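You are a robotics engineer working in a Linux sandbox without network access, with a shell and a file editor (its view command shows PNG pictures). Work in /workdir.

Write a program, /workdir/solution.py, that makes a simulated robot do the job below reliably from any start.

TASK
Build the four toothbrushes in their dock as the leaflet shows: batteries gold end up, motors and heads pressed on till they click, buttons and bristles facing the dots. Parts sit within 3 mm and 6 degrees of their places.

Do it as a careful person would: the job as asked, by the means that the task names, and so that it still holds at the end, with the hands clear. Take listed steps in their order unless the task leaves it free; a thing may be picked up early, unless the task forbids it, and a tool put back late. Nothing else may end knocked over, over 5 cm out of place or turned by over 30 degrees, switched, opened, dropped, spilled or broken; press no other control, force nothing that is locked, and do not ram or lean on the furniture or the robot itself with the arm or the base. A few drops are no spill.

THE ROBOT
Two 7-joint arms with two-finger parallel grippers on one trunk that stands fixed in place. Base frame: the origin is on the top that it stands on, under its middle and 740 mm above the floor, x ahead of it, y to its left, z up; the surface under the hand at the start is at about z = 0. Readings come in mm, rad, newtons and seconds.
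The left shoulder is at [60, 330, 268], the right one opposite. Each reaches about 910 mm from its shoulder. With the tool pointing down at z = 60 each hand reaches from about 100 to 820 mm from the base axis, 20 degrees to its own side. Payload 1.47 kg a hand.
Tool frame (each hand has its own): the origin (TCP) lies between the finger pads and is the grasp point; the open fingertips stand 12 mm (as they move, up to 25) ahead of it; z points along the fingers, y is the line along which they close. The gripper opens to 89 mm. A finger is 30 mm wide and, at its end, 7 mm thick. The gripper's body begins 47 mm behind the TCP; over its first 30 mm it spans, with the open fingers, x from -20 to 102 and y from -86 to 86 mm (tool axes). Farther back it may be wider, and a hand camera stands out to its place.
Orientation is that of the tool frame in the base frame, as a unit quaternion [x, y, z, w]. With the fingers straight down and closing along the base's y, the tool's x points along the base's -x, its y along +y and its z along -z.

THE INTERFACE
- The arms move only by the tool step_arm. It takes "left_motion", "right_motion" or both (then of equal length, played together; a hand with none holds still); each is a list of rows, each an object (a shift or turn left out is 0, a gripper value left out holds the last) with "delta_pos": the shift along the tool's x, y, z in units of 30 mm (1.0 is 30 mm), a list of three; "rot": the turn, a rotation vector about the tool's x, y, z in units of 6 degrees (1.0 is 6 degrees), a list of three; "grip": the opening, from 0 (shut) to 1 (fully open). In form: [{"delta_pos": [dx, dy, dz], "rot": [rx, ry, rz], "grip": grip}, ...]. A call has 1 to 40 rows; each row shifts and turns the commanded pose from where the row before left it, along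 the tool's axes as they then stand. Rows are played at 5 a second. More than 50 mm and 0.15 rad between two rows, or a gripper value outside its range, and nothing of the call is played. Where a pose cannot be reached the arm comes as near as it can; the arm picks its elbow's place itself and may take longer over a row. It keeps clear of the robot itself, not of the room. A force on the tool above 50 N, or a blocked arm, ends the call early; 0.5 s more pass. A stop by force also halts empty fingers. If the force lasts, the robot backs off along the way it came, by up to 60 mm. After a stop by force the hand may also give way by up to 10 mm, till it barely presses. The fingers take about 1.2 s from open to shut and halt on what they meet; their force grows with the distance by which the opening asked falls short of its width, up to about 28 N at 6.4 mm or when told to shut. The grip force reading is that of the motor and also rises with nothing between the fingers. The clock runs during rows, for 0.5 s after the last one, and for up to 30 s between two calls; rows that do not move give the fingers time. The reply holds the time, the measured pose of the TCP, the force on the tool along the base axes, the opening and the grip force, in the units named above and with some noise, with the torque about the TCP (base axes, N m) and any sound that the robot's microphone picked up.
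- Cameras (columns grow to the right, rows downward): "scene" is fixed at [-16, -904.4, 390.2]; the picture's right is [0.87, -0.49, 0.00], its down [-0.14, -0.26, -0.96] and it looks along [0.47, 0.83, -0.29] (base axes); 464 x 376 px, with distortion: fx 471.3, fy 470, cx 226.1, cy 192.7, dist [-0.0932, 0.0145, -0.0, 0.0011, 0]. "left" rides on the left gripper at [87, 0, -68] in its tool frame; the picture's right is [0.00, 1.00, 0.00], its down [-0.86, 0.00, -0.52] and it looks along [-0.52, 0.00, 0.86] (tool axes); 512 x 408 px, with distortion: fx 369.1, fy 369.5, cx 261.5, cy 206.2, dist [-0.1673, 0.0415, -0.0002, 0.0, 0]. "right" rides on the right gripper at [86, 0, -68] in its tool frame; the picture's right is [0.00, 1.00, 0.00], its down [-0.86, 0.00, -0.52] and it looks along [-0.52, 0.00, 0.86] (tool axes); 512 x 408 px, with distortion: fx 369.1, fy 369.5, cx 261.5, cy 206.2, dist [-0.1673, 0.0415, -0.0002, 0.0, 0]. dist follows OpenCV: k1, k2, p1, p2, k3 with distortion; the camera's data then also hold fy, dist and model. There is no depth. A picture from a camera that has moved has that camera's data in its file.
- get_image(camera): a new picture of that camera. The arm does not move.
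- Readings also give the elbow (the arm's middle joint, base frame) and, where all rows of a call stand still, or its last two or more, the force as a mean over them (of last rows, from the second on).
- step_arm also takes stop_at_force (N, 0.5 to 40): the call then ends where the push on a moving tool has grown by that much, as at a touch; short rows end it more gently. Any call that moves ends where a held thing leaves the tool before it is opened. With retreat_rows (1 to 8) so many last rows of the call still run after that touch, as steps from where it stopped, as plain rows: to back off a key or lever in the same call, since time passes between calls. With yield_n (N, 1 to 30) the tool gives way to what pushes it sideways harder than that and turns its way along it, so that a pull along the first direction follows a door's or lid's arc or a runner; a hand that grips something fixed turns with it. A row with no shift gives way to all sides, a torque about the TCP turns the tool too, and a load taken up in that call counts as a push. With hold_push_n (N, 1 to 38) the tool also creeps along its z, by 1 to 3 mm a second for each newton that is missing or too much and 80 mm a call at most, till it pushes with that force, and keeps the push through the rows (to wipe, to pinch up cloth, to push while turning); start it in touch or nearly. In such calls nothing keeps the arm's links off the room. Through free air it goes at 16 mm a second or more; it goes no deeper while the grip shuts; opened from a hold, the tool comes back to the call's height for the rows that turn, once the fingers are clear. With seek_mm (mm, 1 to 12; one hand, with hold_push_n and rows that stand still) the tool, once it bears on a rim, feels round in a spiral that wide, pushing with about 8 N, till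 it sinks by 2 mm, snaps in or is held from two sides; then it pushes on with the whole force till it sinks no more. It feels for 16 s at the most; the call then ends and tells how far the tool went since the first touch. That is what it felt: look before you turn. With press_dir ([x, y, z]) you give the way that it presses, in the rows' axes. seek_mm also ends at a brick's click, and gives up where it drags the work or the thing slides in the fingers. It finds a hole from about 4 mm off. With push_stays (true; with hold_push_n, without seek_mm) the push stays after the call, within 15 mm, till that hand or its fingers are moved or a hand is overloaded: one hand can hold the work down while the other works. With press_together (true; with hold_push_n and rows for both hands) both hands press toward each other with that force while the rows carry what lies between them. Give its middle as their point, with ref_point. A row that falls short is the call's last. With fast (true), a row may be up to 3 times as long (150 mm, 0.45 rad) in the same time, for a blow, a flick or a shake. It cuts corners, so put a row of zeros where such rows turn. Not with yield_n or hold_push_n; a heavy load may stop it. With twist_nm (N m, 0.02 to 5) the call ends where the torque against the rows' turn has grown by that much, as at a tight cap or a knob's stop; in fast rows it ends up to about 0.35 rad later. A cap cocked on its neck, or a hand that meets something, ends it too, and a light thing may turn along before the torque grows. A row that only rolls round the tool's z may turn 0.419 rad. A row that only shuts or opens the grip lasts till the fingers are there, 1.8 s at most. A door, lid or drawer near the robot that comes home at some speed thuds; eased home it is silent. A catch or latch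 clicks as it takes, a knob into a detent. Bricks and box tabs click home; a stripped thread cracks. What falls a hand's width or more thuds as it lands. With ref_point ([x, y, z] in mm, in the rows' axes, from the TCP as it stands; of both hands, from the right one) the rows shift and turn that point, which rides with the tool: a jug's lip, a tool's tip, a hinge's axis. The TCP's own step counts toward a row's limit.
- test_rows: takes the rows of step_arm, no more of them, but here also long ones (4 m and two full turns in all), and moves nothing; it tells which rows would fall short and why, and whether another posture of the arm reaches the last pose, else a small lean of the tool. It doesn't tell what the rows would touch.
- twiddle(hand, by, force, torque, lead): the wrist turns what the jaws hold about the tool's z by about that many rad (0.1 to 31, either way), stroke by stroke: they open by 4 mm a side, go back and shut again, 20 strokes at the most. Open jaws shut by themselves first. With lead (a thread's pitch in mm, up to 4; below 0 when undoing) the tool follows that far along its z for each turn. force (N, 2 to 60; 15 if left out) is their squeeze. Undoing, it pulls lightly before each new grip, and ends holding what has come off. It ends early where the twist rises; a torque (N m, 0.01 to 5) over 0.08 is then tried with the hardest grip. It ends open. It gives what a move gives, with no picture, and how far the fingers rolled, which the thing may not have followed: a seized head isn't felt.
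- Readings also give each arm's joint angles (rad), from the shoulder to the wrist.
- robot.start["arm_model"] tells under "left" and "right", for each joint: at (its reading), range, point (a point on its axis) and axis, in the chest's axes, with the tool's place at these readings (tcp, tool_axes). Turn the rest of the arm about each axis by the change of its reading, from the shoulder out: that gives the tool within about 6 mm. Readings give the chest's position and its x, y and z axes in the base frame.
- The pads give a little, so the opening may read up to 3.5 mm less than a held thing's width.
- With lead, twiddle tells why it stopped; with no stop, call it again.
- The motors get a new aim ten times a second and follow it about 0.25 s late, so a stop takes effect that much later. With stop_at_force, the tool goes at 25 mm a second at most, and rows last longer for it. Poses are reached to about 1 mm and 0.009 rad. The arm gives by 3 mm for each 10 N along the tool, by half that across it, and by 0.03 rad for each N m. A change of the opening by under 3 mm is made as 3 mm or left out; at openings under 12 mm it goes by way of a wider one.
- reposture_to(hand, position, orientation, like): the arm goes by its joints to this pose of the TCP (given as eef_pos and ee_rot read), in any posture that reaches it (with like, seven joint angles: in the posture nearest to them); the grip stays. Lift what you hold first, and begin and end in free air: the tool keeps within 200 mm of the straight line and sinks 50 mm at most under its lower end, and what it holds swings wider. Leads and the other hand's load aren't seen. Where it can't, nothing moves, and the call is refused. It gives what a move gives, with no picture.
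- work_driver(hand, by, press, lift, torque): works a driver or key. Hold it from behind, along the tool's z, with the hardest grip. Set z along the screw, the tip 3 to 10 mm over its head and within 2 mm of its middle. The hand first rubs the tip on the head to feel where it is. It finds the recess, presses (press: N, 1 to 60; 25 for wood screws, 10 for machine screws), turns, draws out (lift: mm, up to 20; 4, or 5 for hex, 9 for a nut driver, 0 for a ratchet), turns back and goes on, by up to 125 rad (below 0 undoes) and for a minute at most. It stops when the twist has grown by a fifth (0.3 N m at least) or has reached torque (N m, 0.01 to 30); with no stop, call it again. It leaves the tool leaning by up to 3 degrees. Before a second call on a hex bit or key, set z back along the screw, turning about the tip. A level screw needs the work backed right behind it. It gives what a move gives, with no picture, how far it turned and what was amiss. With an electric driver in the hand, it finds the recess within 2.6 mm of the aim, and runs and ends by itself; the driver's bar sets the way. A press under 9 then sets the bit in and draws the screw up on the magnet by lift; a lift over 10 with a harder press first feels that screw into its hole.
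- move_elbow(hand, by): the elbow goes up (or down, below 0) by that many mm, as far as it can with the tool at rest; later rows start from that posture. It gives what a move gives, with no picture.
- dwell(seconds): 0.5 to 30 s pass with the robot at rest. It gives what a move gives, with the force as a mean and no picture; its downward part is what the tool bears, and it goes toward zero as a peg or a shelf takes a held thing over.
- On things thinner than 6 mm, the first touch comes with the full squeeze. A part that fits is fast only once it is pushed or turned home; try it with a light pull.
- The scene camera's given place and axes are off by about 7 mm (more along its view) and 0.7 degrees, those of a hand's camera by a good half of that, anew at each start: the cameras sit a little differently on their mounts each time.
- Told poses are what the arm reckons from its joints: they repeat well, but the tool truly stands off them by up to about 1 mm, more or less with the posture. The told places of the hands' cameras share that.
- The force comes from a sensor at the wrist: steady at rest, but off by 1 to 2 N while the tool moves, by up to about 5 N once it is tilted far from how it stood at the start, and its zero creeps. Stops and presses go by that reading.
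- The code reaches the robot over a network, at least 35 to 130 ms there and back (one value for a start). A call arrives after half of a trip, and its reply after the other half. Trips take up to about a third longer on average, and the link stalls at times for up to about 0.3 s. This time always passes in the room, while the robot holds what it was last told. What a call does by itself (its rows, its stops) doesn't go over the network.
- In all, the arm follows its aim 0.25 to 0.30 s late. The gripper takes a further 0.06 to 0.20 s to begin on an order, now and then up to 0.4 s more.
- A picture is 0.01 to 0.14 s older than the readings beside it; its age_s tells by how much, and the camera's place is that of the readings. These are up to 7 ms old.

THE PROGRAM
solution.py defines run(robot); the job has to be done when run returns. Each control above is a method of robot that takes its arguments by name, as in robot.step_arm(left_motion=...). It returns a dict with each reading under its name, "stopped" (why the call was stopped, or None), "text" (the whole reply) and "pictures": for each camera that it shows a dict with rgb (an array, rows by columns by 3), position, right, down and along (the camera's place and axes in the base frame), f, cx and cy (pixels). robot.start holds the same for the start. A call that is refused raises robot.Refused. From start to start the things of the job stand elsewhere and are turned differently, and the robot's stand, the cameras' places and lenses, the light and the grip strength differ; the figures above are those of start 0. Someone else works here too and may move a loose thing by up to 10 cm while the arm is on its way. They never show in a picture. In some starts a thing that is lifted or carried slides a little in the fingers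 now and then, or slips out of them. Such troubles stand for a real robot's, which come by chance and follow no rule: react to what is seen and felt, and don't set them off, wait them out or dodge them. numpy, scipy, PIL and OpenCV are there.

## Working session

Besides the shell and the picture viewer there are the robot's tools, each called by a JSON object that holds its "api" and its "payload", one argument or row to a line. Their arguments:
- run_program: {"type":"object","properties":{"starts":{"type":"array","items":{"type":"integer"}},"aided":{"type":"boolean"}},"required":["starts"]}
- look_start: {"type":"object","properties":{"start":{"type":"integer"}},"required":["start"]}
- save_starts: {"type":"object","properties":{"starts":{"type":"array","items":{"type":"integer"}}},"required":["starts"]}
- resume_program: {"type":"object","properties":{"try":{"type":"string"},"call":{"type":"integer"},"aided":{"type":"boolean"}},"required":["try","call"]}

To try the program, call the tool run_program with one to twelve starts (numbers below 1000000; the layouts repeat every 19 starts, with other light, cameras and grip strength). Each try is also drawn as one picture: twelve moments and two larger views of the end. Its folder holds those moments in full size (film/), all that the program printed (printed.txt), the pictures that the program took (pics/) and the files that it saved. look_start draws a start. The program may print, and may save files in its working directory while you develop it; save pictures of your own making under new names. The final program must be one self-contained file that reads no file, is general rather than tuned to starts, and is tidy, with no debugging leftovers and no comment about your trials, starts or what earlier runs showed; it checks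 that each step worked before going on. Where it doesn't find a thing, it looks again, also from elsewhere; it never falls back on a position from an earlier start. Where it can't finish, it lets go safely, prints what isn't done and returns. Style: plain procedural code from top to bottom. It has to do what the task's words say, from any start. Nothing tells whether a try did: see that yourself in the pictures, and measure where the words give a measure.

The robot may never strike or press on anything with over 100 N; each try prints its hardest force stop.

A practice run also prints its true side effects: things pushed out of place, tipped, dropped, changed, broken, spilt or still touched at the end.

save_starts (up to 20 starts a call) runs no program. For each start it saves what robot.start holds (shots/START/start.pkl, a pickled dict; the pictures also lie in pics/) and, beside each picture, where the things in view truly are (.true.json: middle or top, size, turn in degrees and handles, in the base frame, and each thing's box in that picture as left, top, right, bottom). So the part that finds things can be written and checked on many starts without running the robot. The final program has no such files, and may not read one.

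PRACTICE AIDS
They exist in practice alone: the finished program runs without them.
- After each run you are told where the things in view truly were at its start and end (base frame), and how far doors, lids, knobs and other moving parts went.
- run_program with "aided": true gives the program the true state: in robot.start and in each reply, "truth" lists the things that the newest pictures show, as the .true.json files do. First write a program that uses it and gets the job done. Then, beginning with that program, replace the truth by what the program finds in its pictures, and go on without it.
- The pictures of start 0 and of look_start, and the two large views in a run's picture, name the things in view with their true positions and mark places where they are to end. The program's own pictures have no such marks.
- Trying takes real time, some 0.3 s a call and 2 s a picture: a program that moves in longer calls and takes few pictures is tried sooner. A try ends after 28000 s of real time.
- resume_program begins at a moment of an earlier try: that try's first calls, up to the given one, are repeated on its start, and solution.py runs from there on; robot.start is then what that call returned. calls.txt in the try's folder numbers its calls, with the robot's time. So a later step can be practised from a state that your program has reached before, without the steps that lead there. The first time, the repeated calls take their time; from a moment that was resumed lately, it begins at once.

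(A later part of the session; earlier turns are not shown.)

```bash
cd /workdir && cat src/40_arm.py
```

```text
# ---------------------------------------------------------------- what is in the way

def surface(p, R, bands):
    """Points on these bands, about 3 mm apart."""
    points = []
    for band in bands:
        rim = band.radius * circle(max(6, round(2 * band.radius)))
        for z in np.linspace(band.low, band.high, round((band.high - band.low) / 3) + 2):
            points.append(rim + [*band.shift, z])
        points += [rim[::2] / 2 + [*band.shift, z] for z in (band.low, band.high)]
    return np.concatenate(points) @ R.T + p


def top_edges(frame, xs, ys):
    along_x, along_y = grid(np.arange(*xs, 3), ys, [0]), grid(xs, np.arange(*ys, 3), [0])
    return np.r_[along_x.reshape(-1, 3), along_y.reshape(-1, 3)] @ frame[1].T + frame[0]


def arm_balls(hand, q):
    """Balls (x, y, z, radius) for each posture: those that fill the upper arm, the elbow and the wrist."""
    p, R, joints, axes = forward(hand, q)
    joints, axes = joints.swapaxes(0, 1), axes.swapaxes(0, 1) * SIDE[hand]
    upper_arm = [joints[1] - side * axes[1] - far * axes[2] for side, far in
                 ((0, 0), (35, 0), (68, 0), (68, 40), (68, 80), (68, 118), (35, 118), (0, 118), (0, 160), (0, 200), (0, 245))]
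    elbow = list(np.linspace(joints[3] + 65 * axes[3], joints[4] + 260 * axes[4], 4)) + [joints[3]]
    elbow += [joints[4] + back * axes[4] for back in (170, 215)]
    wrist = [joints[4] + back * axes[4] + side * axes[5] for back, side in ((125, 0), (100, 40), (50, 45), (0, 45), (0, 0))]
    wrist += [p - R[:, :, 2] * back for back in (175, 210, 245, 270)]
    return [np.insert(np.stack(centres, 1), 3, 46, axis=2) for centres in (upper_arm, elbow, wrist)]


def whole_arm(hand):
    """Balls round this arm as it stands, from the shoulder to the fingers, with room to spare."""
    p, R = pose(hand)
    gripper = np.c_[np.array([[0, 0, -20], [0, 0, -70], [0, 0, -120], EYE]) @ R.T + p, np.full(4, 55)]
    return np.concatenate([balls[0] for balls in arm_balls(hand, joint_angles(hand)[None])] + [gripper]) + [0, 0, 0, 18]


def obstacles(hand, spot=None, but=None):
    """Balls on all that the hand must not touch; they lie closer together round the spot."""
    points = [surface(part['p'], part['R'], SHAPES[part['kind']]) for part in others(but)]
    points += [top_edges(S['dock'], (-50, 34), (-125, 125)), top_edges(S['board'], (-155, 155), (-420, 420))]
    points += [surface(*S['board'], FIXTURES), surface(0, np.eye(3), FLANGES)]
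    sheet = grid([0], np.arange(-LEAFLET_WIDTH / 2 - 6, LEAFLET_WIDTH / 2 + 7, 3), np.arange(0, LEAFLET_HEIGHT + 6, 3))
    sheet[..., 0] = LEAFLET_LEAN * sheet[..., 2] - 2
    points += [sheet.reshape(-1, 3) @ S['leaflet'][1].T + S['leaflet'][0]]
    points += [np.c_[cloth, np.full(len(cloth), z)] for cloth in S['cloths'] for z in (5, 20, 35, 50)]
    points = np.concatenate(points)
    keep = np.arange(len(points)) % 7 == 0
    if spot is not None:
        keep |= np.linalg.norm(points - spot, axis=1) < 70
    balls = [np.c_[points[keep], np.zeros(keep.sum())], whole_arm(OTHER[hand])]
    balls += [[[*post.shift, z, post.radius + 10 * (z > 100)] for z in np.arange(0, post.high, 15)] for post in POSTS]
    return np.concatenate(balls)


def gripper_boxes(opening):
    """The gripper as boxes in the tool's frame: lower corners, upper corners and the room that each wants."""
    half, tip = opening / 2, fingertip(opening)
    fingers = [((-15, half, tip - 40), (15, half + 7, tip), 0), ((-9, half, tip - 42), (9, half + 13, tip - 10), 0),
               ((-12, half, tip - 60), (12, half + 30, tip - 38), 1), ((-10, 0, -90), (10, 52 + 0.4 * opening, -35), 2)]
    boxes = fingers + [((a[0], -b[1], a[2]), (b[0], -a[1], b[2]), room) for a, b, room in fingers]
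    boxes += [((-22, -51, -80), (34, 51, -47), 2), ((-38, -51, -160), (38, 51, -80), 3),
              ((-58, -18, -122), (-35, 18, -83), 3), ((35, -18, -110), (111, 18, -64), 5)]
    return [np.array(column, float) for column in zip(*boxes)]


def gripper_gap(p, R, boxes, balls):
    """The least distance between the gripper and the balls, up to 30 mm."""
    local = (balls[:, :3] - p) @ R
    near = (np.abs(local - [26, 0, -67]) < balls[:, 3:] + [115, 120, 123]).all(1)
    local = local[near, None]
    distance = np.linalg.norm(np.maximum(np.maximum(boxes[0] - local, local - boxes[1]), 0), axis=2)
    return (distance - balls[near, 3:] - boxes[2]).min(initial=30)


def ground_gap(p, R, boxes):
    """The gripper's least height over table, board and dock, for each of these points."""
    corners = np.array([[np.where(upper, high, low) for upper in itertools.product((0, 1), repeat=3)]
                        for low, high in zip(*boxes[:2])]).reshape(-1, 3)
    X = p[:, None] + corners @ R.T
    return (X[..., 2] - ground(X) - np.repeat(boxes[2], 8)).min(1)


def ball_gap(these, those):
    return (cdist(these[:, :3], those[:, :3]) - these[:, 3:] - those[:, 3]).min()


def arm_is_clear(hand, q, balls):
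    """Whether, in all these postures, the arm keeps clear of the balls and the hand clear of its own upper arm."""
    boxes = gripper_boxes(60)
    return all(ball_gap(np.r_[elbow, wrist], balls) > 8 and ball_gap(wrist, upper_arm) > 20 and gripper_gap(p, R, boxes, upper_arm) > 20
               for p, R, upper_arm, elbow, wrist in zip(*forward(hand, q)[:2], *arm_balls(hand, q)))


# ---------------------------------------------------------------- moving the arms

def call(control, **arguments):
    """Runs one of the robot's controls, keeps its readings and notes a click of the part at work."""
    S['last'] = getattr(S['robot'], control)(**arguments)
    if 'snap' in S['last']['text']:
        S['at_work']['clicked'] = True
    return S['last']


def pose(hand):
    return np.array(S['last'][hand + '_eef_pos']), Rotation.from_quat(S['last'][hand + '_ee_rot']).as_matrix()


def joint_angles(hand):
    return np.array(S['last'][hand + '_joint angles'])


def opening_of(hand):
    return S['last'][hand + '_opening']


def holds(hand):
    return S['held'] is not None and S['held']['hand'] == hand


def forward(hand, q):
    """For each posture: the tool's pose, and a point and the axis of each joint."""
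    model = S['model'][hand]
    R, shift = np.tile(np.eye(3), (len(q), 1, 1)), np.tile(S['chest'], (len(q), 1))
    points, axes = [], []
    for j, (point, axis) in enumerate(zip(model['point'], model['axis'])):
        points.append(R @ point + shift)
        axes.append(R @ axis)
        R = R @ turn(axis, q[:, j] - model['at'][j])
        shift = points[-1] - R @ point
    return R @ model['tcp'] + shift, R @ np.transpose(model['tool_axes']), np.stack(points, 1), np.stack(axes, 1)


def solve(hand, q, p, R, free=1, rounds=12):
    """Moves each posture's free joints till the tool has this pose; gives them and their room to the joints' limits."""
    for _ in range(rounds):
        tool_p, tool_R, points, axes = forward(hand, q)
        error = np.c_[(p - tool_p) / 300, Rotation.from_matrix(R @ tool_R.transpose(0, 2, 1)).as_rotvec()]
        J = np.concatenate([np.cross(axes, tool_p[:, None] - points) / 300, axes], 2).transpose(0, 2, 1) * free
        step = (J.transpose(0, 2, 1) @ np.linalg.solve(J @ J.transpose(0, 2, 1) + np.eye(6) / 1000, error[..., None]))[..., 0]
        q = q + step / np.maximum(1, 2 * np.abs(step).max(1, keepdims=True))
    low, high = np.transpose(S['model'][hand]['range'])
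    q = (q - (low + high) / 2 + np.pi) % (2 * np.pi) - np.pi + (low + high) / 2
    return q, np.where(np.linalg.norm(error, axis=1) < 0.002, np.minimum(q - low, high - q).min(1), -1)


def posture(hand, p, R, balls, rise=0):
    """A good posture for the pose raised by 'rise', from which the tool can go down to it; or None."""
    model = S['model'][hand]
    wrist = p - 250 * R[:, 2] - model['point'][0] - S['chest']
    bearing = np.radians(heading(wrist)) * model['axis'][0][2]
    q = np.array([[bearing - 0.7 * swivel, -0.2, swivel, 2.1, *bend, 0] for swivel in np.arange(-1.5, 1.6, 0.5)
                  for bend in ((0, 1), (1.5, 1), (-1.5, 1), (0, -1))])
    _, tool_R, _, axes = forward(hand, q)
    q[:, 6] = np.arctan2((np.cross(tool_R[:, :, 0], R[:, 0]) * axes[:, 6]).sum(1), tool_R[:, :, 0] @ R[:, 0])
    lower, room = solve(hand, q, p, R, np.arange(7) != 2, 22)
    upper, upper_room = solve(hand, lower, p + rise * UP, R, 1, 6)
    room = np.minimum.reduce([room, upper_room, 2 - np.abs(lower[:, 4]), np.abs(lower[:, 5]), lower[:, 1] + 1.3])
    cost = np.abs(lower[:, 2]) + 0.3 * np.abs(lower[:, 4]) + 5 * np.maximum(0.4 - room, 0)
    for i in np.argsort(cost):
        if room[i] > 0.08 and arm_is_clear(hand, np.array([lower[i], upper[i]]), balls):
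            return upper[i]
    return None


def rows_to(hand, p, R, mm):
    start_p, start_R = pose(hand)
    spin = Rotation.from_matrix(start_R.T @ R).as_rotvec()
    count = int(max(np.linalg.norm(p - start_p) / mm, np.linalg.norm(spin) / 0.14)) + 1
    return [{'delta_pos': ((p - start_p) @ start_R @ turn(spin, np.linalg.norm(spin) * i / count) / count / 30).tolist(),
             'rot': (np.degrees(spin) / count / 6).tolist()} for i in range(count)]


def move(hand, p, R=None, mm=30, **options):
    """Moves the tool in a straight line, so many mm a row; tells whether something stopped it."""
    rows = rows_to(hand, p, pose(hand)[1] if R is None else R, mm)
    for i in range(0, len(rows), 40):
        if call('step_arm', **{hand + '_motion': rows[i:i + 40]}, **options)['stopped']:
            return True
    return False


def lift(hand, mm):
    move(hand, pose(hand)[0] + mm * UP)
    check_hold()


def settle(hand, p, R):
    """Brings the tool as near to a pose as the joints' friction allows."""
    move(hand, p, R, 5, stop_at_force=6)
    for _ in range(4):
        error = p - pose(hand)[0]
        if np.linalg.norm(error[:2]) < 0.3 or np.linalg.norm(error) > 3:
            break
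        move(hand, pose(hand)[0] + 0.6 * error)


def set_opening(hand, mm):
    if abs(opening_of(hand) - mm) > 1.5:
        call('step_arm', **{hand + '_motion': [{'grip': min(mm / 89, 1)}]})


def path_is_clear(hand, path, balls):
    boxes = gripper_boxes(opening_of(hand))
    p, R, _, _ = forward(hand, path)
    for i in range(len(path)):
        gap = min(gripper_gap(p[i], R[i], boxes, balls), ground_gap(p[i:i + 1] - CLUTTER * UP, R[i], boxes)[0] + BOARD_TOP)
        if holds(hand):
            load = S['held']['grasp']['in_hand']
            centres = (load[0] + np.linspace(0, 76, 7)[:, None] * load[1][:, 2]) @ R[i].T + p[i]
            gap = min(gap, ball_gap(np.c_[centres, np.full(7, 12)], balls), centres[:, 2].min() - CLUTTER)
        if gap < 15:
            return False
    return arm_is_clear(hand, path, balls)


def swing(hand, q):
    """Goes to a posture by the joints, in stretches that keep to the path that was checked."""
    start = joint_angles(hand)
    for goal in np.linspace(start, q, int(np.abs(q - start)[:6].max() / 0.9) + 2)[1:]:
        points, frames, _, _ = forward(hand, np.linspace(joint_angles(hand), goal, 7)[1:])
        try:
            call('reposture_to', hand=hand, position=points[-1].tolist(), like=goal.tolist(),
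                 orientation=Rotation.from_matrix(frames[-1]).as_quat().tolist())
        except S['robot'].Refused:
            for p, R in zip(points, frames):
                if move(hand, p, R):
                    break
        check_hold()
        if S['last']['stopped']:
            raise Trouble(f'the {hand} arm was stopped on its way')


def travel(hand, p, R, rise=0):
    """Goes up, across and down to 'rise' above a pose, as low as is safe; tells whether it got there."""
    balls = obstacles(hand)
    q, (start_p, start_R) = posture(hand, p, R, balls, rise), pose(hand)
    if q is None:
        return False
    p = p + rise * UP
    for level in range(100, 451, 35):
        up, down = max(level - start_p[2], 0), max(level - p[2], 0)
        (first,), _ = solve(hand, joint_angles(hand)[None], start_p + up * UP, start_R)
        (last,), room = solve(hand, q[None], p + down * UP, R)
        if room[0] > 0.03 and path_is_clear(hand, np.linspace(first, last, int(np.abs(last - first).max() * 8) + 8), balls):
            if up:
                lift(hand, up)
            swing(hand, last)
            if down and np.linalg.norm(pose(hand)[0] - p - down * UP) < 12:
                move(hand, p, R, 20, stop_at_force=6)
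                check_hold()
            return np.linalg.norm(pose(hand)[0] - p) < 8
    return False


def park(hand):
    """Takes an arm out of the way, to its own side."""
    p, R = np.array([370., 640 * SIDE[hand], 380]), about_z(90 * SIDE[hand]) @ DOWN
    for _ in range(3):
        if np.linalg.norm(pose(hand)[0] - p) < 10 or travel(hand, p, R):
            return
        start = pose(hand)[0]
        move(hand, start + 50 * UP + 25 * unit((p - start) * [1, 1, 0]), stop_at_force=6)
    raise Trouble(f'the {hand} arm finds no way back')


def reach(hand, p, R, rise=0):
    """Takes the tool to 'rise' above a pose, if it can go on from there to the pose; tells whether it did."""
    park(OTHER[hand])
    if not travel(hand, p, R, rise):
        return False
    return not rise or 'every row is in reach' in S['robot'].test_rows(**{hand + '_motion': rows_to(hand, p, R, 30)})['text']


def check_hold():
    """Notices when the held part has left the fingers."""
    part = S['held']
    if part and opening_of(part['hand']) < part['grasp']['width'] - 4:
        part['state'], S['held'] = 'lost', None
        raise Trouble(f'the {name(part)} slipped out of the fingers')
```

```bash
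cd /workdir && cat src/50_look.py src/60_plan.py
```

```text
# ---------------------------------------------------------------- looking

def picture(hand):
    call('dwell', seconds=0.5)
    return make_view(S['robot'].get_image(camera=hand)['pictures'][hand], hand, pose(hand), opening_of(hand))


def look_from(hand, eye, target, yaw):
    """A picture with the camera at 'eye' and the target clear of the fingers, or None if the hand can't go there."""
    along = unit(target - eye)
    across = unit(np.cross(along, np.cross(about_z(yaw)[:, 1], along)))
    R = np.stack([np.cross(across, along), across, along], 1) @ about_y(21)
    p = eye - R @ EYE
    boxes = gripper_boxes(89)
    park(OTHER[hand])
    if gripper_gap(p, R, boxes, obstacles(hand)) < 22 or ground_gap(p[None], R, boxes)[0] < 60 or not reach(hand, p, R):
        return None
    set_opening(hand, 89)
    return picture(hand)


def look_round(hand, target, bearings, distance=200, tilt=33):
    """Pictures of a point from about these sides, by this hand or, where it cannot get there, by the other."""
    hands, views = [one for one in (hand, OTHER[hand]) if not holds(one)], []
    for bearing in bearings:
        for one, farther, aside, twist in itertools.product(hands, (0, 40, 90), (0, 30, -30), (0, 50, -50)):
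            eye = target + (distance + farther) * about_z(bearing + aside) @ about_y(tilt) @ UP
            view = look_from(one, eye, target, bearing + aside + twist + 180)
            if view:
                views.append(view)
                break
    return views


def survey_views(hand):
    """Pictures of this hand's half of the table, from slightly other places each time."""
    views = []
    for y, eye_x, target_x in ((80, -30, -120), (80, 20, 150), (260, 20, 150), (260, -30, -120), (440, -30, -120), (440, 20, 150)):
        station = S['board'][0] + [-32, SIDE[hand] * y, 0] + RANDOM.uniform(-25, 25, 3) * [1, 1, 0]
        yaw = SIDE[hand] * np.clip((SIDE[hand] * station[1] - 180) * 0.12, 0, 45)
        views.append(look_from(hand, station + [eye_x, 0, 400], station + [target_x, 0, 0], yaw))
    return [view for view in views if view]


def find_dock(hand, centre, span):
    """Looks for the dock from high above, round this point."""
    for dx, dy in ((0, 0), (-70, 0), (0, 130), (0, -130), (70, 0)):
        view = look_from(hand, centre + [dx - 40, dy, 420], centre + [dx, dy, 0], 0)
        if view:
            score, dock = match_dock(view, centre + [dx, dy, 0], span, range(-36, 37, 4), [0], 3)
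            if score > (0.4 if others() else 0.6):
                shift_dock(*dock)
                return view
    raise Trouble('the dock was not found')


def check_dock(hand):
    """Makes sure that the dock is where it is thought to be."""
    for _ in range(3):
        views = look_round(hand, S['dock'][0], (180,), 270, 25)
        if views and fit_dock(views):
            return
        find_dock(hand, S['dock'][0], 120)
    raise Trouble('the dock does not show clearly')


def get_bearings():
    """Finds the dock, sets both cameras right by it, and then finds everything else."""
    find_dock('right', S['dock'][0], 170)
    views = []
    for hand in ('left', 'right'):
        side = SIDE[hand]
        S['board'] = (S['dock'][0] + S['dock'][1] @ [32, 0, BOARD_TOP - DOCK_TOP], S['dock'][1])
        close = []
        for higher in (0, 40, 80):
            for x, y, yaw in ((-130, 0, 0), (0, 60, 10), (0, 110, 90), (40, 0, 180), (0, -90, 235)):
                eye = S['dock'][0] + [x, side * y, 225 + higher]
                close.append(look_from(hand, eye, S['dock'][0], side * yaw))
            close.append(look_from(hand, S['dock'][0] + [-30, side * 60, 330], S['dock'][0] + [-60, side * 110, 0], 0))
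            close = [view for view in close if view]
            if calibrate(hand, close):
                break
        else:
            raise Trouble(f'the {hand} camera does not show the dock well enough')
        wide = survey_views(hand)
        balance(hand, close + wide)
        views += close + wide
    S['board'] = (S['dock'][0] + S['dock'][1] @ [32, 0, BOARD_TOP - DOCK_TOP], S['dock'][1])
    S['leaflet'], S['cloths'] = find_leaflet(views), find_cloths(views)
    for hole, colour in enumerate(read_dots(views)):
        for kind, paint in zip(SHAPES, (colour, 'gold', colour, RING_FOR[colour], colour)):
            S['parts'].append({'kind': kind, 'colour': paint, 'hole': hole, 'state': 'lost', 'setbacks': 0, 'clicked': False, 'done': False})
    find_parts(views, S['parts'])


def survey():
    """Looks over the whole table again for all parts that are not yet in the dock."""
    views = survey_views('left') + survey_views('right')
    check_dock('right')
    S['cloths'] = find_cloths(views)
    find_parts(views, [part for part in S['parts'] if part['state'] != 'docked'])
    S['decoys'] = []


def nearer_hand(X):
    return 'left' if X[1] > 0 else 'right'


def find_open_end(handle, views):
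    """Makes the handle's z axis run to its open end; one that lies is also looked at from low before each end."""
    if abs(handle['R'][2, 2]) < 0.5:
        ends = heading(handle['R'][:, 2]) + np.array([0, 180])
        views = views + look_round(nearer_hand(middle(handle)), middle(handle), ends, 190, 55)
    other_way = dict(handle)
    turn_over(other_way)
    if bore_shows(handle, views) < bore_shows(other_way, views):
        turn_over(handle)


def inspect(part):
    """Takes a close look at a loose part and its neighbours; searches for it if it is not where it was."""
    for _ in range(5):
        if part['state'] == 'lost':
            survey()
        if part['state'] == 'lost':
            continue
        spot = middle(part)
        bearings = heading(part['R'][:, 2]) + np.array([0, 180, 90]) if abs(part['R'][2, 2]) < 0.95 else (180, 60, -60)
        views = look_round(nearer_hand(spot), spot, bearings)
        found = search(part, views, spot, (30, 30)) if len(views) > 1 else {'score': 0}
        if found['score'] > CLEAR:
            part.update(found)
            refine(part, views)
            if part['kind'] == 'handle':
                find_open_end(part, views)
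            for other in others(part):
                if other['state'] == 'loose' and np.linalg.norm(middle(other) - spot) < 110:
                    found = search(other, views, middle(other), (20, 20))
                    if found['score'] > CLEAR:
                        other.update(found)
            return
        found = search(part, views, spot, (140, 140)) if views else found
        if found['score'] > CLEAR:
            part.update(found)
        else:
            part['state'] = 'lost'
            S['decoys'].append(spot)
    raise Trouble(f'the {name(part)} was not found')


# ---------------------------------------------------------------- choosing grips and places

def grip_lines(part):
    """The lines along which the pads can bear on a part: start, direction, the tool's headings, measures, cost."""
    kind, p, R = part['kind'], part['p'], part['R']
    if abs(R[2, 2]) > 0.99:
        yaws = heading(R[:, 0]) + np.array([0, 180]) if kind == 'head' else np.arange(0, 360, 15)
        return [(p, R[:, 2], yaws, GRIPS[kind], 0)]
    yaws = heading(R[:, 2]) + np.array([0, 180])
    if kind == 'head' and abs(R[2, 0]) < 0.6:
        return [(p + 4.5 * R[:, 0], R[:, 2], yaws, GRIPS[kind]._replace(width=14), 0)]
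    lines = [(p, R[:, 2], yaws, GRIPS[kind], 0)]
    if kind != 'head' and abs(R[2, 2]) < (0.3 if kind == 'ring' else 0.12):
        length, radius = SHAPES[kind][-1].high, SHAPES[kind][0].radius
        by_ends = Grip(length, radius - 5, radius + (10 if kind == 'ring' else 5), 0, 99)
        lines.append((p + R[:, 2] * length / 2 - radius * UP, UP, yaws + 90, by_ends, 0 if kind == 'ring' else 4))
    return lines


def pad_places(start, direction, grip, R, direct):
    """Points for a tool with this orientation at which the pads bear well on the line, and what each costs."""
    axis, tip = direction @ R, fingertip(grip.width)
    offsets = grid(np.arange(-24, 24.1, 2), [0], tip - np.arange(-14, 38, 1)).reshape(-1, 3)
    foot = offsets - axis * (grip.low + grip.high) / 2
    along = np.arange(0.5, grip.high)
    X = foot[:, None] + along[:, None] * axis
    covered = (np.abs(X[..., 0]) < 15) & (X[..., 2] < tip) & (X[..., 2] > tip - 40)
    bearing = covered & (along > grip.low)
    contact = bearing.sum(1)
    under = ((grid([-15, 15], [0], [tip, tip - 40]).reshape(4, 3) - foot[:, None]) @ axis).min(1)
    off_centre = np.abs((X[..., 0] * bearing).sum(1)) / np.maximum(contact, 1)
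    cost = 0.25 * np.maximum(min(20, grip.high - grip.low) - contact, 0) + 0.12 * off_centre
    ok = contact >= min(8, (grip.high - grip.low) / 2)
    if grip is GRIPS['motor']:
        cost += 2.5 * (covered & (np.abs(along - BUTTON) < 4)).any(1)
    if grip.least == 99 and grip.width > 10:
        ok &= (contact >= grip.high - grip.low - 1) & (off_centre < 11)
    if direct:
        ok &= under >= grip.least
        cost += 0.08 * np.abs(under - grip.best)
    else:
        cost += 0.03 * np.abs(X[:, len(along) // 2, 0]) + 0.03 * np.abs(X[:, len(along) // 2, 2] - tip + 10)
    return -foot[ok] @ R.T + start, cost[ok]


def lean_to_stand(in_hand):
    """How far the tool leans when the held part stands upright."""
    return np.degrees(np.arccos(np.clip(-in_hand[1][2, 2], -1, 1)))


def grasps(part, balls, direct):
    """Ways to grip a part that touch nothing else, the best first; if 'direct', only those fit for its place."""
    found = []
    for start, direction, yaws, grip, extra in grip_lines(part):
        pitches = np.arange(-60, 61, 15) if len(yaws) > 2 else np.arange(-60, 61, 7.5)
        for yaw, pitch in itertools.product(yaws, pitches):
            R = about_z(yaw) @ about_y(pitch) @ DOWN
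            lean = lean_to_stand((None, R.T @ part['R']))
            if direct and lean > {'head': 4, 'ring': 46}.get(part['kind'], 61):
                continue
            points, costs = pad_places(start, direction, grip, R, direct)
            costs = costs + extra + (pitch / 30) ** 2 + direct * (lean / 30) ** 2 + abs(wrap(yaw)) / 400
            costs += 3 * (direct and abs(unit(EYE - 10 * UP) @ R.T @ part['R'][:, 2]) > 0.92)  # seen end on, a slide is hard to tell
            choices = []
            for play in (min(16, 89 - grip.width), 9):
                boxes = gripper_boxes(grip.width + play)
                free = np.flatnonzero(ground_gap(points, R, boxes) > 1.2)
                free = free[np.argsort(costs[free])]
                for i in np.r_[free[:2], free[2:300:12]].astype(int):
                    cost = costs[i] + (play == 9) * 0.7
                    if choices and cost > min(choices)[0]:
                        break
                    gap = gripper_gap(points[i], R, boxes, balls)
                    if gap > 1.8:
                        choices.append((cost + 0.5 * max(8 - gap, 0), i, play))
            if choices:
                cost, i, play = min(choices)
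                found.append({'cost': cost, 'p': points[i], 'R': R, 'width': grip.width, 'opening': grip.width + play,
                              'in_hand': ((part['p'] - points[i]) @ R, R.T @ part['R']), 'down': -R[2]})
    return sorted(found, key=lambda grasp: grasp['cost'] + RANDOM.uniform(0, 0.8 * part['setbacks']))


def levelled(up):
    """The tool's orientation, at heading 0, at which this direction of the tool's frame points up."""
    return DOWN @ Rotation.align_vectors([-UP], [up])[0].as_matrix()


def lowest_height(part, grasp):
    """How far down the held part's lower end can go in its place before the fingers meet something."""
    place, tip = PLACES[part['kind']], fingertip(grasp['width'])
    under = ((grid([-15, 15], [0], [tip]).reshape(2, 3) - grasp['in_hand'][0]) @ grasp['in_hand'][1][:, 2]).min()
    return max(place.seat, place.shoulder + (0.3 if part['kind'] == 'ring' else 2) - under)


def dock_poses(hand, part, grasp, balls):
    """Poses of the tool that hold the part in its place and can be reached, the best first."""
    foot, turned = grasp['in_hand']
    level, front = levelled(turned[:, 2]), heading(-S['dock'][1][:, 0])
    yaws = [front - heading(level @ turned[:, 0])] if part['kind'] == 'head' else front + np.arange(0, 360, 15)
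    boxes, choices = gripper_boxes(grasp['width'] + 10), []
    for yaw in yaws:
        R = about_z(yaw) @ level
        p = place_of(part, lowest_height(part, grasp)) - R @ foot
        gap = gripper_gap(p + 6 * UP, R, boxes, balls)
        if gap > 2 and ground_gap(p[None], R, boxes)[0] > 0:
            choices.append((abs(wrap(yaw)) / 60 + 0.5 * max(6 - gap, 0), p, R))
    for _, p, R in sorted(choices, key=lambda choice: choice[0]):
        if posture(hand, p, R, balls, 60) is not None:
            yield p, R


def free_spots(hand, balls):
    """Level spots on this hand's side with room all round, the best first."""
    spots = plan_grid(S['board'][0] + [-60, 0, 0], (220, 480), 0, 20).reshape(-1, 3)
    spots[:, 2] = ground(spots)
    spots = spots[(spots[:, 2] < DOCK_TOP) & (spots[:, 1] * SIDE[hand] > -120) & may_hold_part(spots[None])[0]]
    room = (cdist(spots[:, :2], balls[:, :2]) - balls[:, 3])[:, balls[:, 2] < 200].min(1)
    cost = -np.minimum(room, 70) + np.linalg.norm(spots - [380, 150 * SIDE[hand], 0], axis=1) / 20
    chosen = []
    for i in np.argsort(cost):
        if len(chosen) < 4 and room[i] > 25 and all(np.linalg.norm(spots[i] - spot) > 70 for spot in chosen):
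            chosen.append(spots[i])
    return chosen


def rest_poses(hand, part, grasp, balls):
    """Poses of the tool for setting the held part down in the open: standing if the grip allows it, else lying."""
    kind, (foot, turned) = part['kind'], grasp['in_hand']
    axis, lean = turned[:, 2], lean_to_stand(grasp['in_hand'])
    if kind == 'ring':
        axis, lean = (axis, lean) if lean < 90 else (-axis, 180 - lean)
        up = turn(np.cross(-UP, axis + [1e-6, 0, 0]), np.radians(min(lean, 38))) @ -UP
    else:
        up = axis if lean < 61 else unit(axis * axis[2] - UP + [1e-6, 0, 0])
    if up[2] > -0.48:
        return
    rise = abs(axis @ up)
    height = rise * BODY[kind] / 2 + np.sqrt(max(1 - rise ** 2, 0)) * SHAPES[kind][0].radius
    boxes = gripper_boxes(grasp['width'] + 10)
    for spot, yaw in itertools.product(free_spots(hand, balls), (0, 180, 90, -90, 45, -45, 135, -135)):
        R = about_z(yaw) @ levelled(up)
        p = spot + height * UP - R @ (foot + turned[:, 2] * BODY[kind] / 2)
        drop = max(1 - ground_gap(p[None], R, boxes)[0], 0)
        p = p + drop * UP
        body = surface(p + R @ foot, R @ turned, SHAPES[kind])[::9]
        if (drop < (12 if kind == 'ring' else 2 if rise > 0.9 else 6) and gripper_gap(p, R, boxes, balls) > 6
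                and ball_gap(np.c_[body, np.zeros(len(body))], balls) > 15 and posture(hand, p, R, balls, 50) is not None):
            yield p, R


def ways_to_take(part, aims):
    """Hands and grips for a part, a few for each aim: True is to put it in its place, False to set it down."""
    first = nearer_hand(middle(part))
    for direct, hand in itertools.product(aims, (first, OTHER[first])):
        if np.linalg.norm(middle(part)[:2] - S['model'][hand]['point'][0][:2]) > 800:
            continue
        park(OTHER[hand])
        balls = obstacles(hand, middle(part))
        around = obstacles(hand, place_of(part, PLACES[part['kind']].rim), part)
        ways = grasps(part, balls, direct)
        if direct:
            ways = [grasp for grasp in ways if grasp['cost'] < 10.5]
        else:
            ways.sort(key=lambda grasp: lean_to_stand(grasp['in_hand']) > 61 and part['kind'] != 'ring')
        good = (grasp for grasp in ways[:80] if posture(hand, grasp['p'], grasp['R'], balls, HOVER) is not None
                and next((dock_poses if direct else rest_poses)(hand, part, grasp, around), None))
        for grasp in itertools.islice(good, 8):
            yield hand, grasp, direct


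def suits_next_grip(part, p, R):
    """Whether the part, set down from this pose of the tool, could then be gripped so as to stand it up."""
    foot, turned = part['grasp']['in_hand']
    rested = {**part, 'p': p + R @ foot, 'R': R @ turned}
    if part['kind'] == 'ring' or rested['R'][2, 2] > 0.9:
        return True
    balls = obstacles(part['hand'], middle(rested))
    return any(posture(part['hand'], grasp['p'], grasp['R'], balls, HOVER) is not None
               for grasp in grasps(rested, balls, False) if grasp['cost'] < 8 and lean_to_stand(grasp['in_hand']) < 50)
```

```bash
cd /workdir && cat src/70_steps.py src/90_run.py dev/trace.py dev/build.sh
```

```text
# ---------------------------------------------------------------- handling the parts

def close_on(hand, width):
    """Shuts the fingers and tells whether they hold something that wide."""
    call('step_arm', **{hand + '_motion': [{'grip': 0}]})
    return -3.5 < opening_of(hand) - width < 2.5


def let_go(part, state):
    """Opens the fingers a little, notes where the part is left, and lifts the hand clear of it."""
    (p, R), (foot, turned) = pose(part['hand']), part['grasp']['in_hand']
    part.update(p=p + R @ foot, R=R @ turned, state=state)
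    S['held'] = None
    set_opening(part['hand'], part['grasp']['width'] + 10)
    move(part['hand'], p + 45 * UP, mm=10)


def pick(part, aims=(True, False)):
    """Takes a loose part, and tells whether the grip is fit for putting it in its place."""
    for hand, grasp, direct in ways_to_take(part, aims):
        set_opening(hand, grasp['opening'])
        if reach(hand, grasp['p'], grasp['R'], HOVER):
            break
    else:
        part['hemmed_in'] = True
        raise Trouble(f'there is no way to grip the {name(part)}')

    views = [picture(hand)]
    before = dict(part)
    refine(part, views, 1)
    if shows(part, views) < min(FAINT, 0.5 * part['score']):
        raise Trouble(f'the {name(part)} is not where it was')
    axis = 2 if abs(part['R'][2, 2]) < 0.9 else 0
    swivel = about_z(wrap(heading(part['R'][:, axis]) - heading(before['R'][:, axis])) * (axis == 2 or part['kind'] == 'head'))
    p, R = middle(part) + swivel @ (grasp['p'] - middle(before)), swivel @ grasp['R']
    p[2] = grasp['p'][2]

    settle(hand, p + 25 * UP, R)
    move(hand, p, R, 3, stop_at_force=5)
    if pose(hand)[0][2] > p[2] + 2.5 or not close_on(hand, grasp['width']):
        set_opening(hand, grasp['opening'])
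        lift(hand, HOVER)
        raise Trouble(f'the fingers missed the {name(part)}')

    foot, turned = grasp['in_hand']
    if part['kind'] == 'head':
        front = turned[:, 0] @ np.array([[0, 1, 0], np.cross([0, 1, 0], turned[:, 2])]).T
        turned = turned @ about_z(np.round(heading(front) / 90) * 90 - heading(front)).T
    grasp.update(p=p, R=R, in_hand=(foot + (p - pose(hand)[0])[2] * R[2], turned))
    part.update(state='held', grasp=grasp, hand=hand)
    S['held'] = part
    move(hand, p + HOVER * UP, mm=12)
    check_hold()
    return direct


def set_down(part):
    """Sets the held part down in the open, from where it can be taken with a better grip, or else where it was."""
    hand, grasp = part['hand'], part['grasp']
    view = picture(hand)
    check_hold()
    fit_held(part, view)
    poses = itertools.islice(rest_poses(hand, part, grasp, obstacles(hand)), 16)
    for p, R in itertools.chain((rest for rest in poses if suits_next_grip(part, *rest)), [(grasp['p'], grasp['R'])]):
        if reach(hand, p, R, HOVER):
            break
    else:
        p, R = pose(hand)[0] * [1, 1, 0], pose(hand)[1]
    move(hand, p - UP, R, 3, stop_at_force=4)
    check_hold()
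    let_go(part, 'loose')


def make_room(part):
    """Takes the nearest loose neighbour of a part elsewhere."""
    near = [other for other in others(part) if other['state'] == 'loose' and not other.get('moved_aside')]
    other = min(near, key=lambda other: np.linalg.norm(middle(other) - middle(part)), default=None)
    if other and np.linalg.norm(middle(other) - middle(part)) < 100:
        other['moved_aside'] = True
        inspect(other)
        pick(other, (False,))
        set_down(other)


def carry_to_place(part):
    """Brings the held part over its place, and gives a picture from there."""
    hand, place, grasp = part['hand'], PLACES[part['kind']], part['grasp']
    poses = itertools.islice(dock_poses(hand, part, grasp, obstacles(hand, place_of(part, place.rim))), 6)
    if not any(reach(hand, p, R, place.top + 36 - lowest_height(part, grasp)) for p, R in poses):
        raise Trouble(f'the {name(part)} cannot be brought to its place')
    return look_at_held(part)


def look_at_held(part):
    view = picture(part['hand'])
    check_hold()
    fit_held(part, view)
    return view


def line_up(part, view, height):
    """Brings the held part's lower end upright to this height over its target, and gives that target."""
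    target, _ = fit_target(part, view)
    foot, turned = part['grasp']['seen']
    R = Rotation.align_vectors([UP], [part['R'][:, 2]])[0].as_matrix() @ view['tool'][1]
    if part['kind'] == 'head':
        R = about_z(heading(-S['dock'][1][:, 0]) - heading(R @ turned[:, 0])) @ R
    settle(part['hand'], target + height * UP - R @ foot, R)
    return target


def insert(part):
    """Carries the held part to its place and lowers it in, feeling round for the opening if it meets the rim."""
    hand, place, grasp = part['hand'], PLACES[part['kind']], part['grasp']
    view = carry_to_place(part)
    if not fit_dock([view]) and not fit_target(part, view)[1]:
        check_dock(OTHER[hand])
        view = carry_to_place(part)
    line_up(part, view, place.top + 12)
    target = line_up(part, look_at_held(part), place.rim + 3)

    # The camera tells least about the direction in which it looks, so the opening is sought mostly along that.
    R = pose(hand)[1]
    spots = grid(np.arange(-5, 5.1, 0.25), np.arange(-3, 3.1, 0.25), [0]).reshape(-1, 3)
    chance = (1 + ((spots / [1.8, 1, 1]) ** 2).sum(1)) ** -2.5
    spots = spots @ about_z(heading(R[:, 0])).T + target - R @ grasp['seen'][0] * [1, 1, 0]
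    near = np.exp(-(cdist(spots, spots) / 0.7) ** 4)

    def depth():
        return place.rim - (pose(hand)[0] + R @ grasp['in_hand'][0])[2]

    for attempt in range(28):
        move(hand, pose(hand)[0] - (place.rim - depth() - lowest_height(part, grasp) + 0.5) * UP, mm=1.5, stop_at_force=4)
        check_hold()
        if depth() < 4.5 and (attempt % 5 == 0 or depth() < -2):
            look_at_held(part)
        if depth() >= 4.5:
            return
        p = pose(hand)[0] * [1, 1, 0]
        chance *= 1 - 0.85 * near[np.linalg.norm(spots - p, axis=1).argmin()]
        lift(hand, max(depth(), 0) + 2.5)
        move(hand, pose(hand)[0] + spots[(near @ chance).argmax()] - p, stop_at_force=4)
    lift(hand, place.top + 25 - place.rim)
    raise Trouble(f'the {name(part)} would not go in')


def press_home(part):
    """Presses the gripped part down, harder each time, till it clicks."""
    for force in (18, 24, 30):
        if not part['clicked']:
            call('step_arm', **{part['hand'] + '_motion': [{'delta_pos': [0, 0, 0]}] * 6}, hold_push_n=force)


def is_seated(part):
    """Looks whether a part sits in its place, from a second side if the first leaves a doubt."""
    spot = place_of(part, PLACES[part['kind']].top)
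    for bearing in (180, 0):
        for view in look_round(part['hand'], spot, (bearing,), 200, 45 if bearing else 25):
            fit_dock([view])
            if fit_seated(part, view):
                if part['kind'] == 'handle' and bore_shows(part, [view]) < 0:
                    turn_over(part)
                return True
    return False


def bring(part):
    """Brings a part from wherever it lies into its place."""
    if part.pop('hemmed_in', False) and part['setbacks'] > 1:
        make_room(part)
    for _ in range(4):
        inspect(part)
        if pick(part):
            break
        set_down(part)
    else:
        raise Trouble(f'the {name(part)} could not be set down for a better grip')
    insert(part)
    if part['kind'] == 'head':
        press_home(part)
    let_go(part, 'docked')
    if not is_seated(part):
        part['state'] = 'lost'
        raise Trouble(f'the {name(part)} does not sit in its place')
    if tilt_of(part) > 90:
        part['state'] = 'loose'
        pick(part, (False,))
        raise Trouble(f'the {name(part)} was put in upside down')


# ---------------------------------------------------------------- turning and pressing in the dock

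def reach_round(part, height):
    """Lowers the open fingers to this height on a part in the dock, with the camera before it; gives the tool's pose."""
    p, R = part['p'] + (height + fingertip(GRIPS[part['kind']].width)) * UP, S['dock'][1] @ DOWN
    for hand in (part['hand'], OTHER[part['hand']]):
        set_opening(hand, GRIPS[part['kind']].width + 10)
        if reach(hand, p, R, HOVER):
            part['hand'] = hand
            settle(hand, p + 20 * UP, R)
            settle(hand, p, R)
            return p, R
    raise Trouble(f'the {name(part)} cannot be reached in the dock')


def turn_hand(hand, degrees):
    """Turns the upright tool on the spot."""
    rows = int(abs(degrees) / 15) + 1
    call('step_arm', **{hand + '_motion': [{'rot': [0, 0, float(-degrees / rows / 6)]}] * rows})


def off_the_dot(bearing):
    return wrap(heading(-S['dock'][1][:, 0]) - bearing)


def click_motor(motor):
    """Turns the motor on its handle till the button faces the dot, and presses it home."""
    p, R = reach_round(motor, 30)
    hand = motor['hand']
    for attempt in range(12):
        bearing = button_bearing(motor, picture(hand))
        error = 100 * SIDE[hand] if bearing is None else off_the_dot(bearing)
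        motor['done'] = motor['clicked'] and abs(error) < 2 + attempt / 6
        if motor['done']:
            break
        if error * SIDE[hand] < -15:
            turn_hand(hand, -error)
        if not close_on(hand, 25):
            break
        turn_hand(hand, error)
        if abs(error) < 15:
            press_home(motor)
        set_opening(hand, 35)
        settle(hand, p, R)
    set_opening(hand, 35)
    lift(hand, HOVER)


def click_head(head, degrees=0):
    """Grips a head on its motor, presses it home and turns it, with the whole brush, by so much."""
    reach_round(head, 48)
    hand = head['hand']
    turn_hand(hand, -degrees)
    if close_on(hand, GRIPS['head'].width):
        press_home(head)
        turn_hand(hand, degrees)
    set_opening(hand, GRIPS['head'].width + 10)
    lift(hand, HOVER)


def face_the_dot(head):
    """Checks that a brush's bristles and button face the dot, turns it if they don't, and tells whether they do."""
    motor = part_below(part_below(head))
    for _ in range(3):
        front = look_round(head['hand'], place_of(head, 165), (180,), 200, 45)
        refine(head, look_round(head['hand'], place_of(head, 180), (180,), 170, 15))
        bearings = [heading(head['R'][:, 0])] + [button_bearing(motor, view) for view in front]
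        errors = np.array([off_the_dot(bearing) for bearing in bearings if bearing is not None])
        S['note']('facing', name(head), errors)
        if np.abs(errors).max() < 4.5 or abs(errors.mean()) < 2:
            break
        click_head(head, errors.mean())
    return np.abs(errors).max() < 6


def install(part):
    """Does what is left to do for one part."""
    S['at_work'] = part
    if part['state'] != 'docked':
        bring(part)
    if part['kind'] == 'motor':
        click_motor(part)
    elif part['kind'] == 'head':
        if not part['clicked']:
            click_head(part)
        part['done'] = part['clicked'] and face_the_dot(part)
    else:
        part['done'] = True
    if not part['done']:
        if not is_seated(part):
            part['state'] = 'lost'
        raise Trouble(f'the {name(part)} is not yet clicked on facing its dot')


def recover(part):
    """After a setback: empties the hand, and finds out where a part that was lost has gone."""
    if S['held']:
        set_down(S['held'])
    if part['state'] == 'lost' and 'hand' in part and is_seated(part):
        part['state'] = 'docked'
    if any(other['state'] == 'lost' for other in S['parts']):
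        survey()


# ---------------------------------------------------------------- the job

def attempt(step, *arguments):
    """Runs a step; if it fails, prints why. Tells whether it worked."""
    try:
        step(*arguments)
        return True
    except (Trouble, S['robot'].Refused) as trouble:
        print(f'Setback: {trouble}')
        return False


def run(robot):
    S.update(robot=robot, last=robot.start, model=robot.start['arm_model'], chest=np.array(robot.start['chest position']),
             mount={hand: np.zeros(6) for hand in SIDE}, white={}, parts=[], cloths=[], decoys=[], held=None, at_work={})
    # Till they are found, the hands keep clear of these as if they stood in the middle of the work space.
    S.update(dock=(np.array([310., 0, DOCK_TOP]), np.eye(3)), board=(np.array([340., 0, BOARD_TOP]), np.eye(3)),
             leaflet=(np.array([490., 0, 0]), np.eye(3)))
    if not any(attempt(get_bearings) for _ in range(3)):
        print('Not done: none of the toothbrushes is built.')
        return

    for kind in SHAPES:
        waiting = [part for part in S['parts'] if part['kind'] == kind
                   and (kind == 'handle' or part_below(part)['state'] == 'docked')]
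        while waiting:
            part = waiting.pop(0)
            if not attempt(install, part):
                part['setbacks'] += 1
                any(attempt(recover, part) for _ in range(3))
                if part['setbacks'] < 7:
                    waiting.append(part)

    for hand in SIDE:
        attempt(park, hand)
    left = [f"{name(part)} of brush {part['hole'] + 1}" for part in S['parts'] if not part['done']]
    print('Not done: ' + ', '.join(left) if left else 'All four toothbrushes are built.')


# ---- development tracing
import sys,pickle,time,traceback
_print=print
np.set_printoptions(precision=1,suppress=True,linewidth=200)
_LOG=open('log.txt','w');_N={'call':0,'pic':0,'depth':0}
def note(*a):
    print(f"[{_N['call']}|{_N['pic']}] "+' '*_N['depth']+' '.join(str(x) for x in a),file=_LOG,flush=True)
S['note']=note
def _short(x):
    if isinstance(x,dict):return name(x) if 'kind' in x else 'view' if 'lab' in x else ('score %.2f'%x['score']+(' p%s tilt %.0f'%(x['p'],tilt_of(x)) if 'p' in x else '')) if 'score' in x else 'dict'
    if isinstance(x,(list,tuple)):return '('+','.join(_short(y) for y in x[:4])+')'
    if isinstance(x,np.ndarray):return 'R(yaw %.1f pitch %.1f)'%(wrap(heading(x[:,1])-90),np.degrees(np.arcsin(np.clip(x[2,0],-1,1)))) if x.shape==(3,3) else str(x) if x.size<8 else 'arr'
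    if isinstance(x,float):return '%.2f'%x
    return str(x)
def _wrap(n,before=False,extra=None):
    f=globals()[n]
    def g(*a,**k):
        if before:note('>',n,*map(_short,a))
        _N['depth']+=1
        try:r=f(*a,**k)
        except Trouble as t:
            note('TROUBLE',n,t);raise
        finally:_N['depth']-=1
        if not before:note(n,*map(_short,a),'->',_short(r),extra(*a) if extra else '')
        return r
    globals()[n]=g
class _Robot:
    def __init__(s,r):s.r=r;s.start=r.start;s.Refused=r.Refused
    def __getattr__(s,n):
        def g(**k):
            _N['call']+=1
            try:r=getattr(s.r,n)(**k)
            except s.Refused as e:_N['call']-=1;note('REFUSED',n,str(e)[:100],*([np.round(x,2).tolist() for x in(joint_angles(k['hand']),k['like'],pose(k['hand'])[0],k['position'])] if n=='reposture_to' else []));raise
            if n=='get_image':
                _N['pic']+=1;h=k['camera'];_N['truth']=r.get('truth')
                keepS={a:b for a,b in S.items() if a not in('robot','last','note')}
                pickle.dump({'pic':r['pictures'][h],'truth':r.get('truth'),'last':{a:b for a,b in S['last'].items() if a not in('pictures','truth','arm_model')},'hand':h,'S':keepS,'call':_N['call']},open(f"{_N['pic']:03d}.pkl",'wb'))
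            elif n=='test_rows':
                if 'every row' not in r['text']:note('TEST',r['text'][:250])
            elif r['stopped'] or 'heard' in r['text']:
                h=k.get('hand') or ('left' if 'left_motion' in k else 'right')
                note('  stop' if r['stopped'] else '  sound',r[h+'_eef_pos'],r[h+'_force'],'' if 'as was asked' in str(r['stopped']) else r['stopped'],[l for l in r['text'].split('\n') if 'heard' in l])
            if n not in('test_rows','get_image') and S.get('held'):
                h=S['held']['hand'];o=r[h+'_opening']
                if abs(o-_N.get('op',o))>0.4 and _N.get('who') is S['held']['grasp']:note('  OPENING',_N['op'],'->',o,r[h+'_grip_force'])
                _N['op'],_N['who']=o,S['held']['grasp']
            return r
        return g
_HALF={'handle':39,'battery':25,'motor':37,'ring':4.5,'head':38}
def _true(q,p=None,R=None):
    p,R=(q['p'],q['R']) if p is None else (p,R)
    c=p+R@[2*(q['kind']=='head'),0,_HALF[q['kind']]]
    T=[t for t in _N.get('truth') or [] if 'centre' in t and q['kind'] in t['name'] and (q['kind']=='battery' or q['colour'] in t['name'])]
    if not T:return ' T?'
    t=min(T,key=lambda t:np.linalg.norm(t['centre']-c));e=t['centre']-c
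    if q['kind']=='battery' and np.linalg.norm(e)>35:return ' T?'
    return ' T%s tilt %s yaw %s'%(e,t['tilt'],t['yaw'])+(' OFF' if np.linalg.norm(e)>3 else '')
def _held(q,v):
    f,t=q['grasp']['in_hand'];tp,tR=v['tool']
    return 'd %s'%(q['grasp']['seen'][0]-f)+' foot %s'%f+_true(q,tp+tR@f,tR@t)+' vs %.0f'%tilt_of({'R':tR@t})
def _inh(p,*a):
    f,t=p['grasp']['in_hand'];return 'in_hand %s axis %s'%(f,np.round(t[:,2]*57.3,1))
for _n in('install','survey','inspect','insert','set_down','click_motor','get_bearings','check_dock','recover','make_room','click_head'):_wrap(_n,True)
_wrap('button_bearing',extra=lambda q,v:_true(q))
for _n in('fit_target','fit_dock','shows','bore_shows'):_wrap(_n)
_wrap('close_on',extra=lambda h,w:'%.1f'%opening_of(h))
_wrap('press_home',extra=lambda q:'%s %s %s'%(q['clicked'],pose(q['hand'])[0],S['last'][q['hand']+'_force']))
_wrap('calibrate',extra=lambda h,v:'%s %s %.1f'%(S['mount'][h],S['dock'][0],heading(S['dock'][1][:,0])))
_wrap('fit_held',extra=_held)
_wrap('is_seated',extra=lambda q:_true(q))
_wrap('refine',extra=lambda p,*a:'score %.2f mid %s tilt %.0f head %.0f'%(p['score'],middle(p),tilt_of(p),heading(p['R'][:,2 if tilt_of(p)%180>1 else 0]))+_true(p))
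_wrap('pick',extra=lambda p,*a:p['hand']+' '+_inh(p)+' cost %.1f %s op %.1f'%(p['grasp']['cost'],_short(p['grasp']['R']),opening_of(p['hand'])))
_wrap('find_parts',extra=lambda v,P:' '.join('%s:%s'%(q['kind'][:2],'--' if q['state']=='lost' else '%d'%(100*q['score'])) for q in P))
_wrap('let_go',extra=lambda p,s:'%s tilt %.1f'%(p['p'],tilt_of(p)))
_run=run
def run(robot):
    t0=time.time();c0=time.process_time()
    try:_run(_Robot(robot))
    except Exception:
        note('CRASH',traceback.format_exc());print('CRASH',traceback.format_exc()[-300:])
    note('END real %.0f cpu %.0f sim %.0f'%(time.time()-t0,time.process_time()-c0,S['last']['t']))
cd /workdir; cat src/*.py dev/trace.py > solution.py; python3 -m py_compile solution.py && echo built
```

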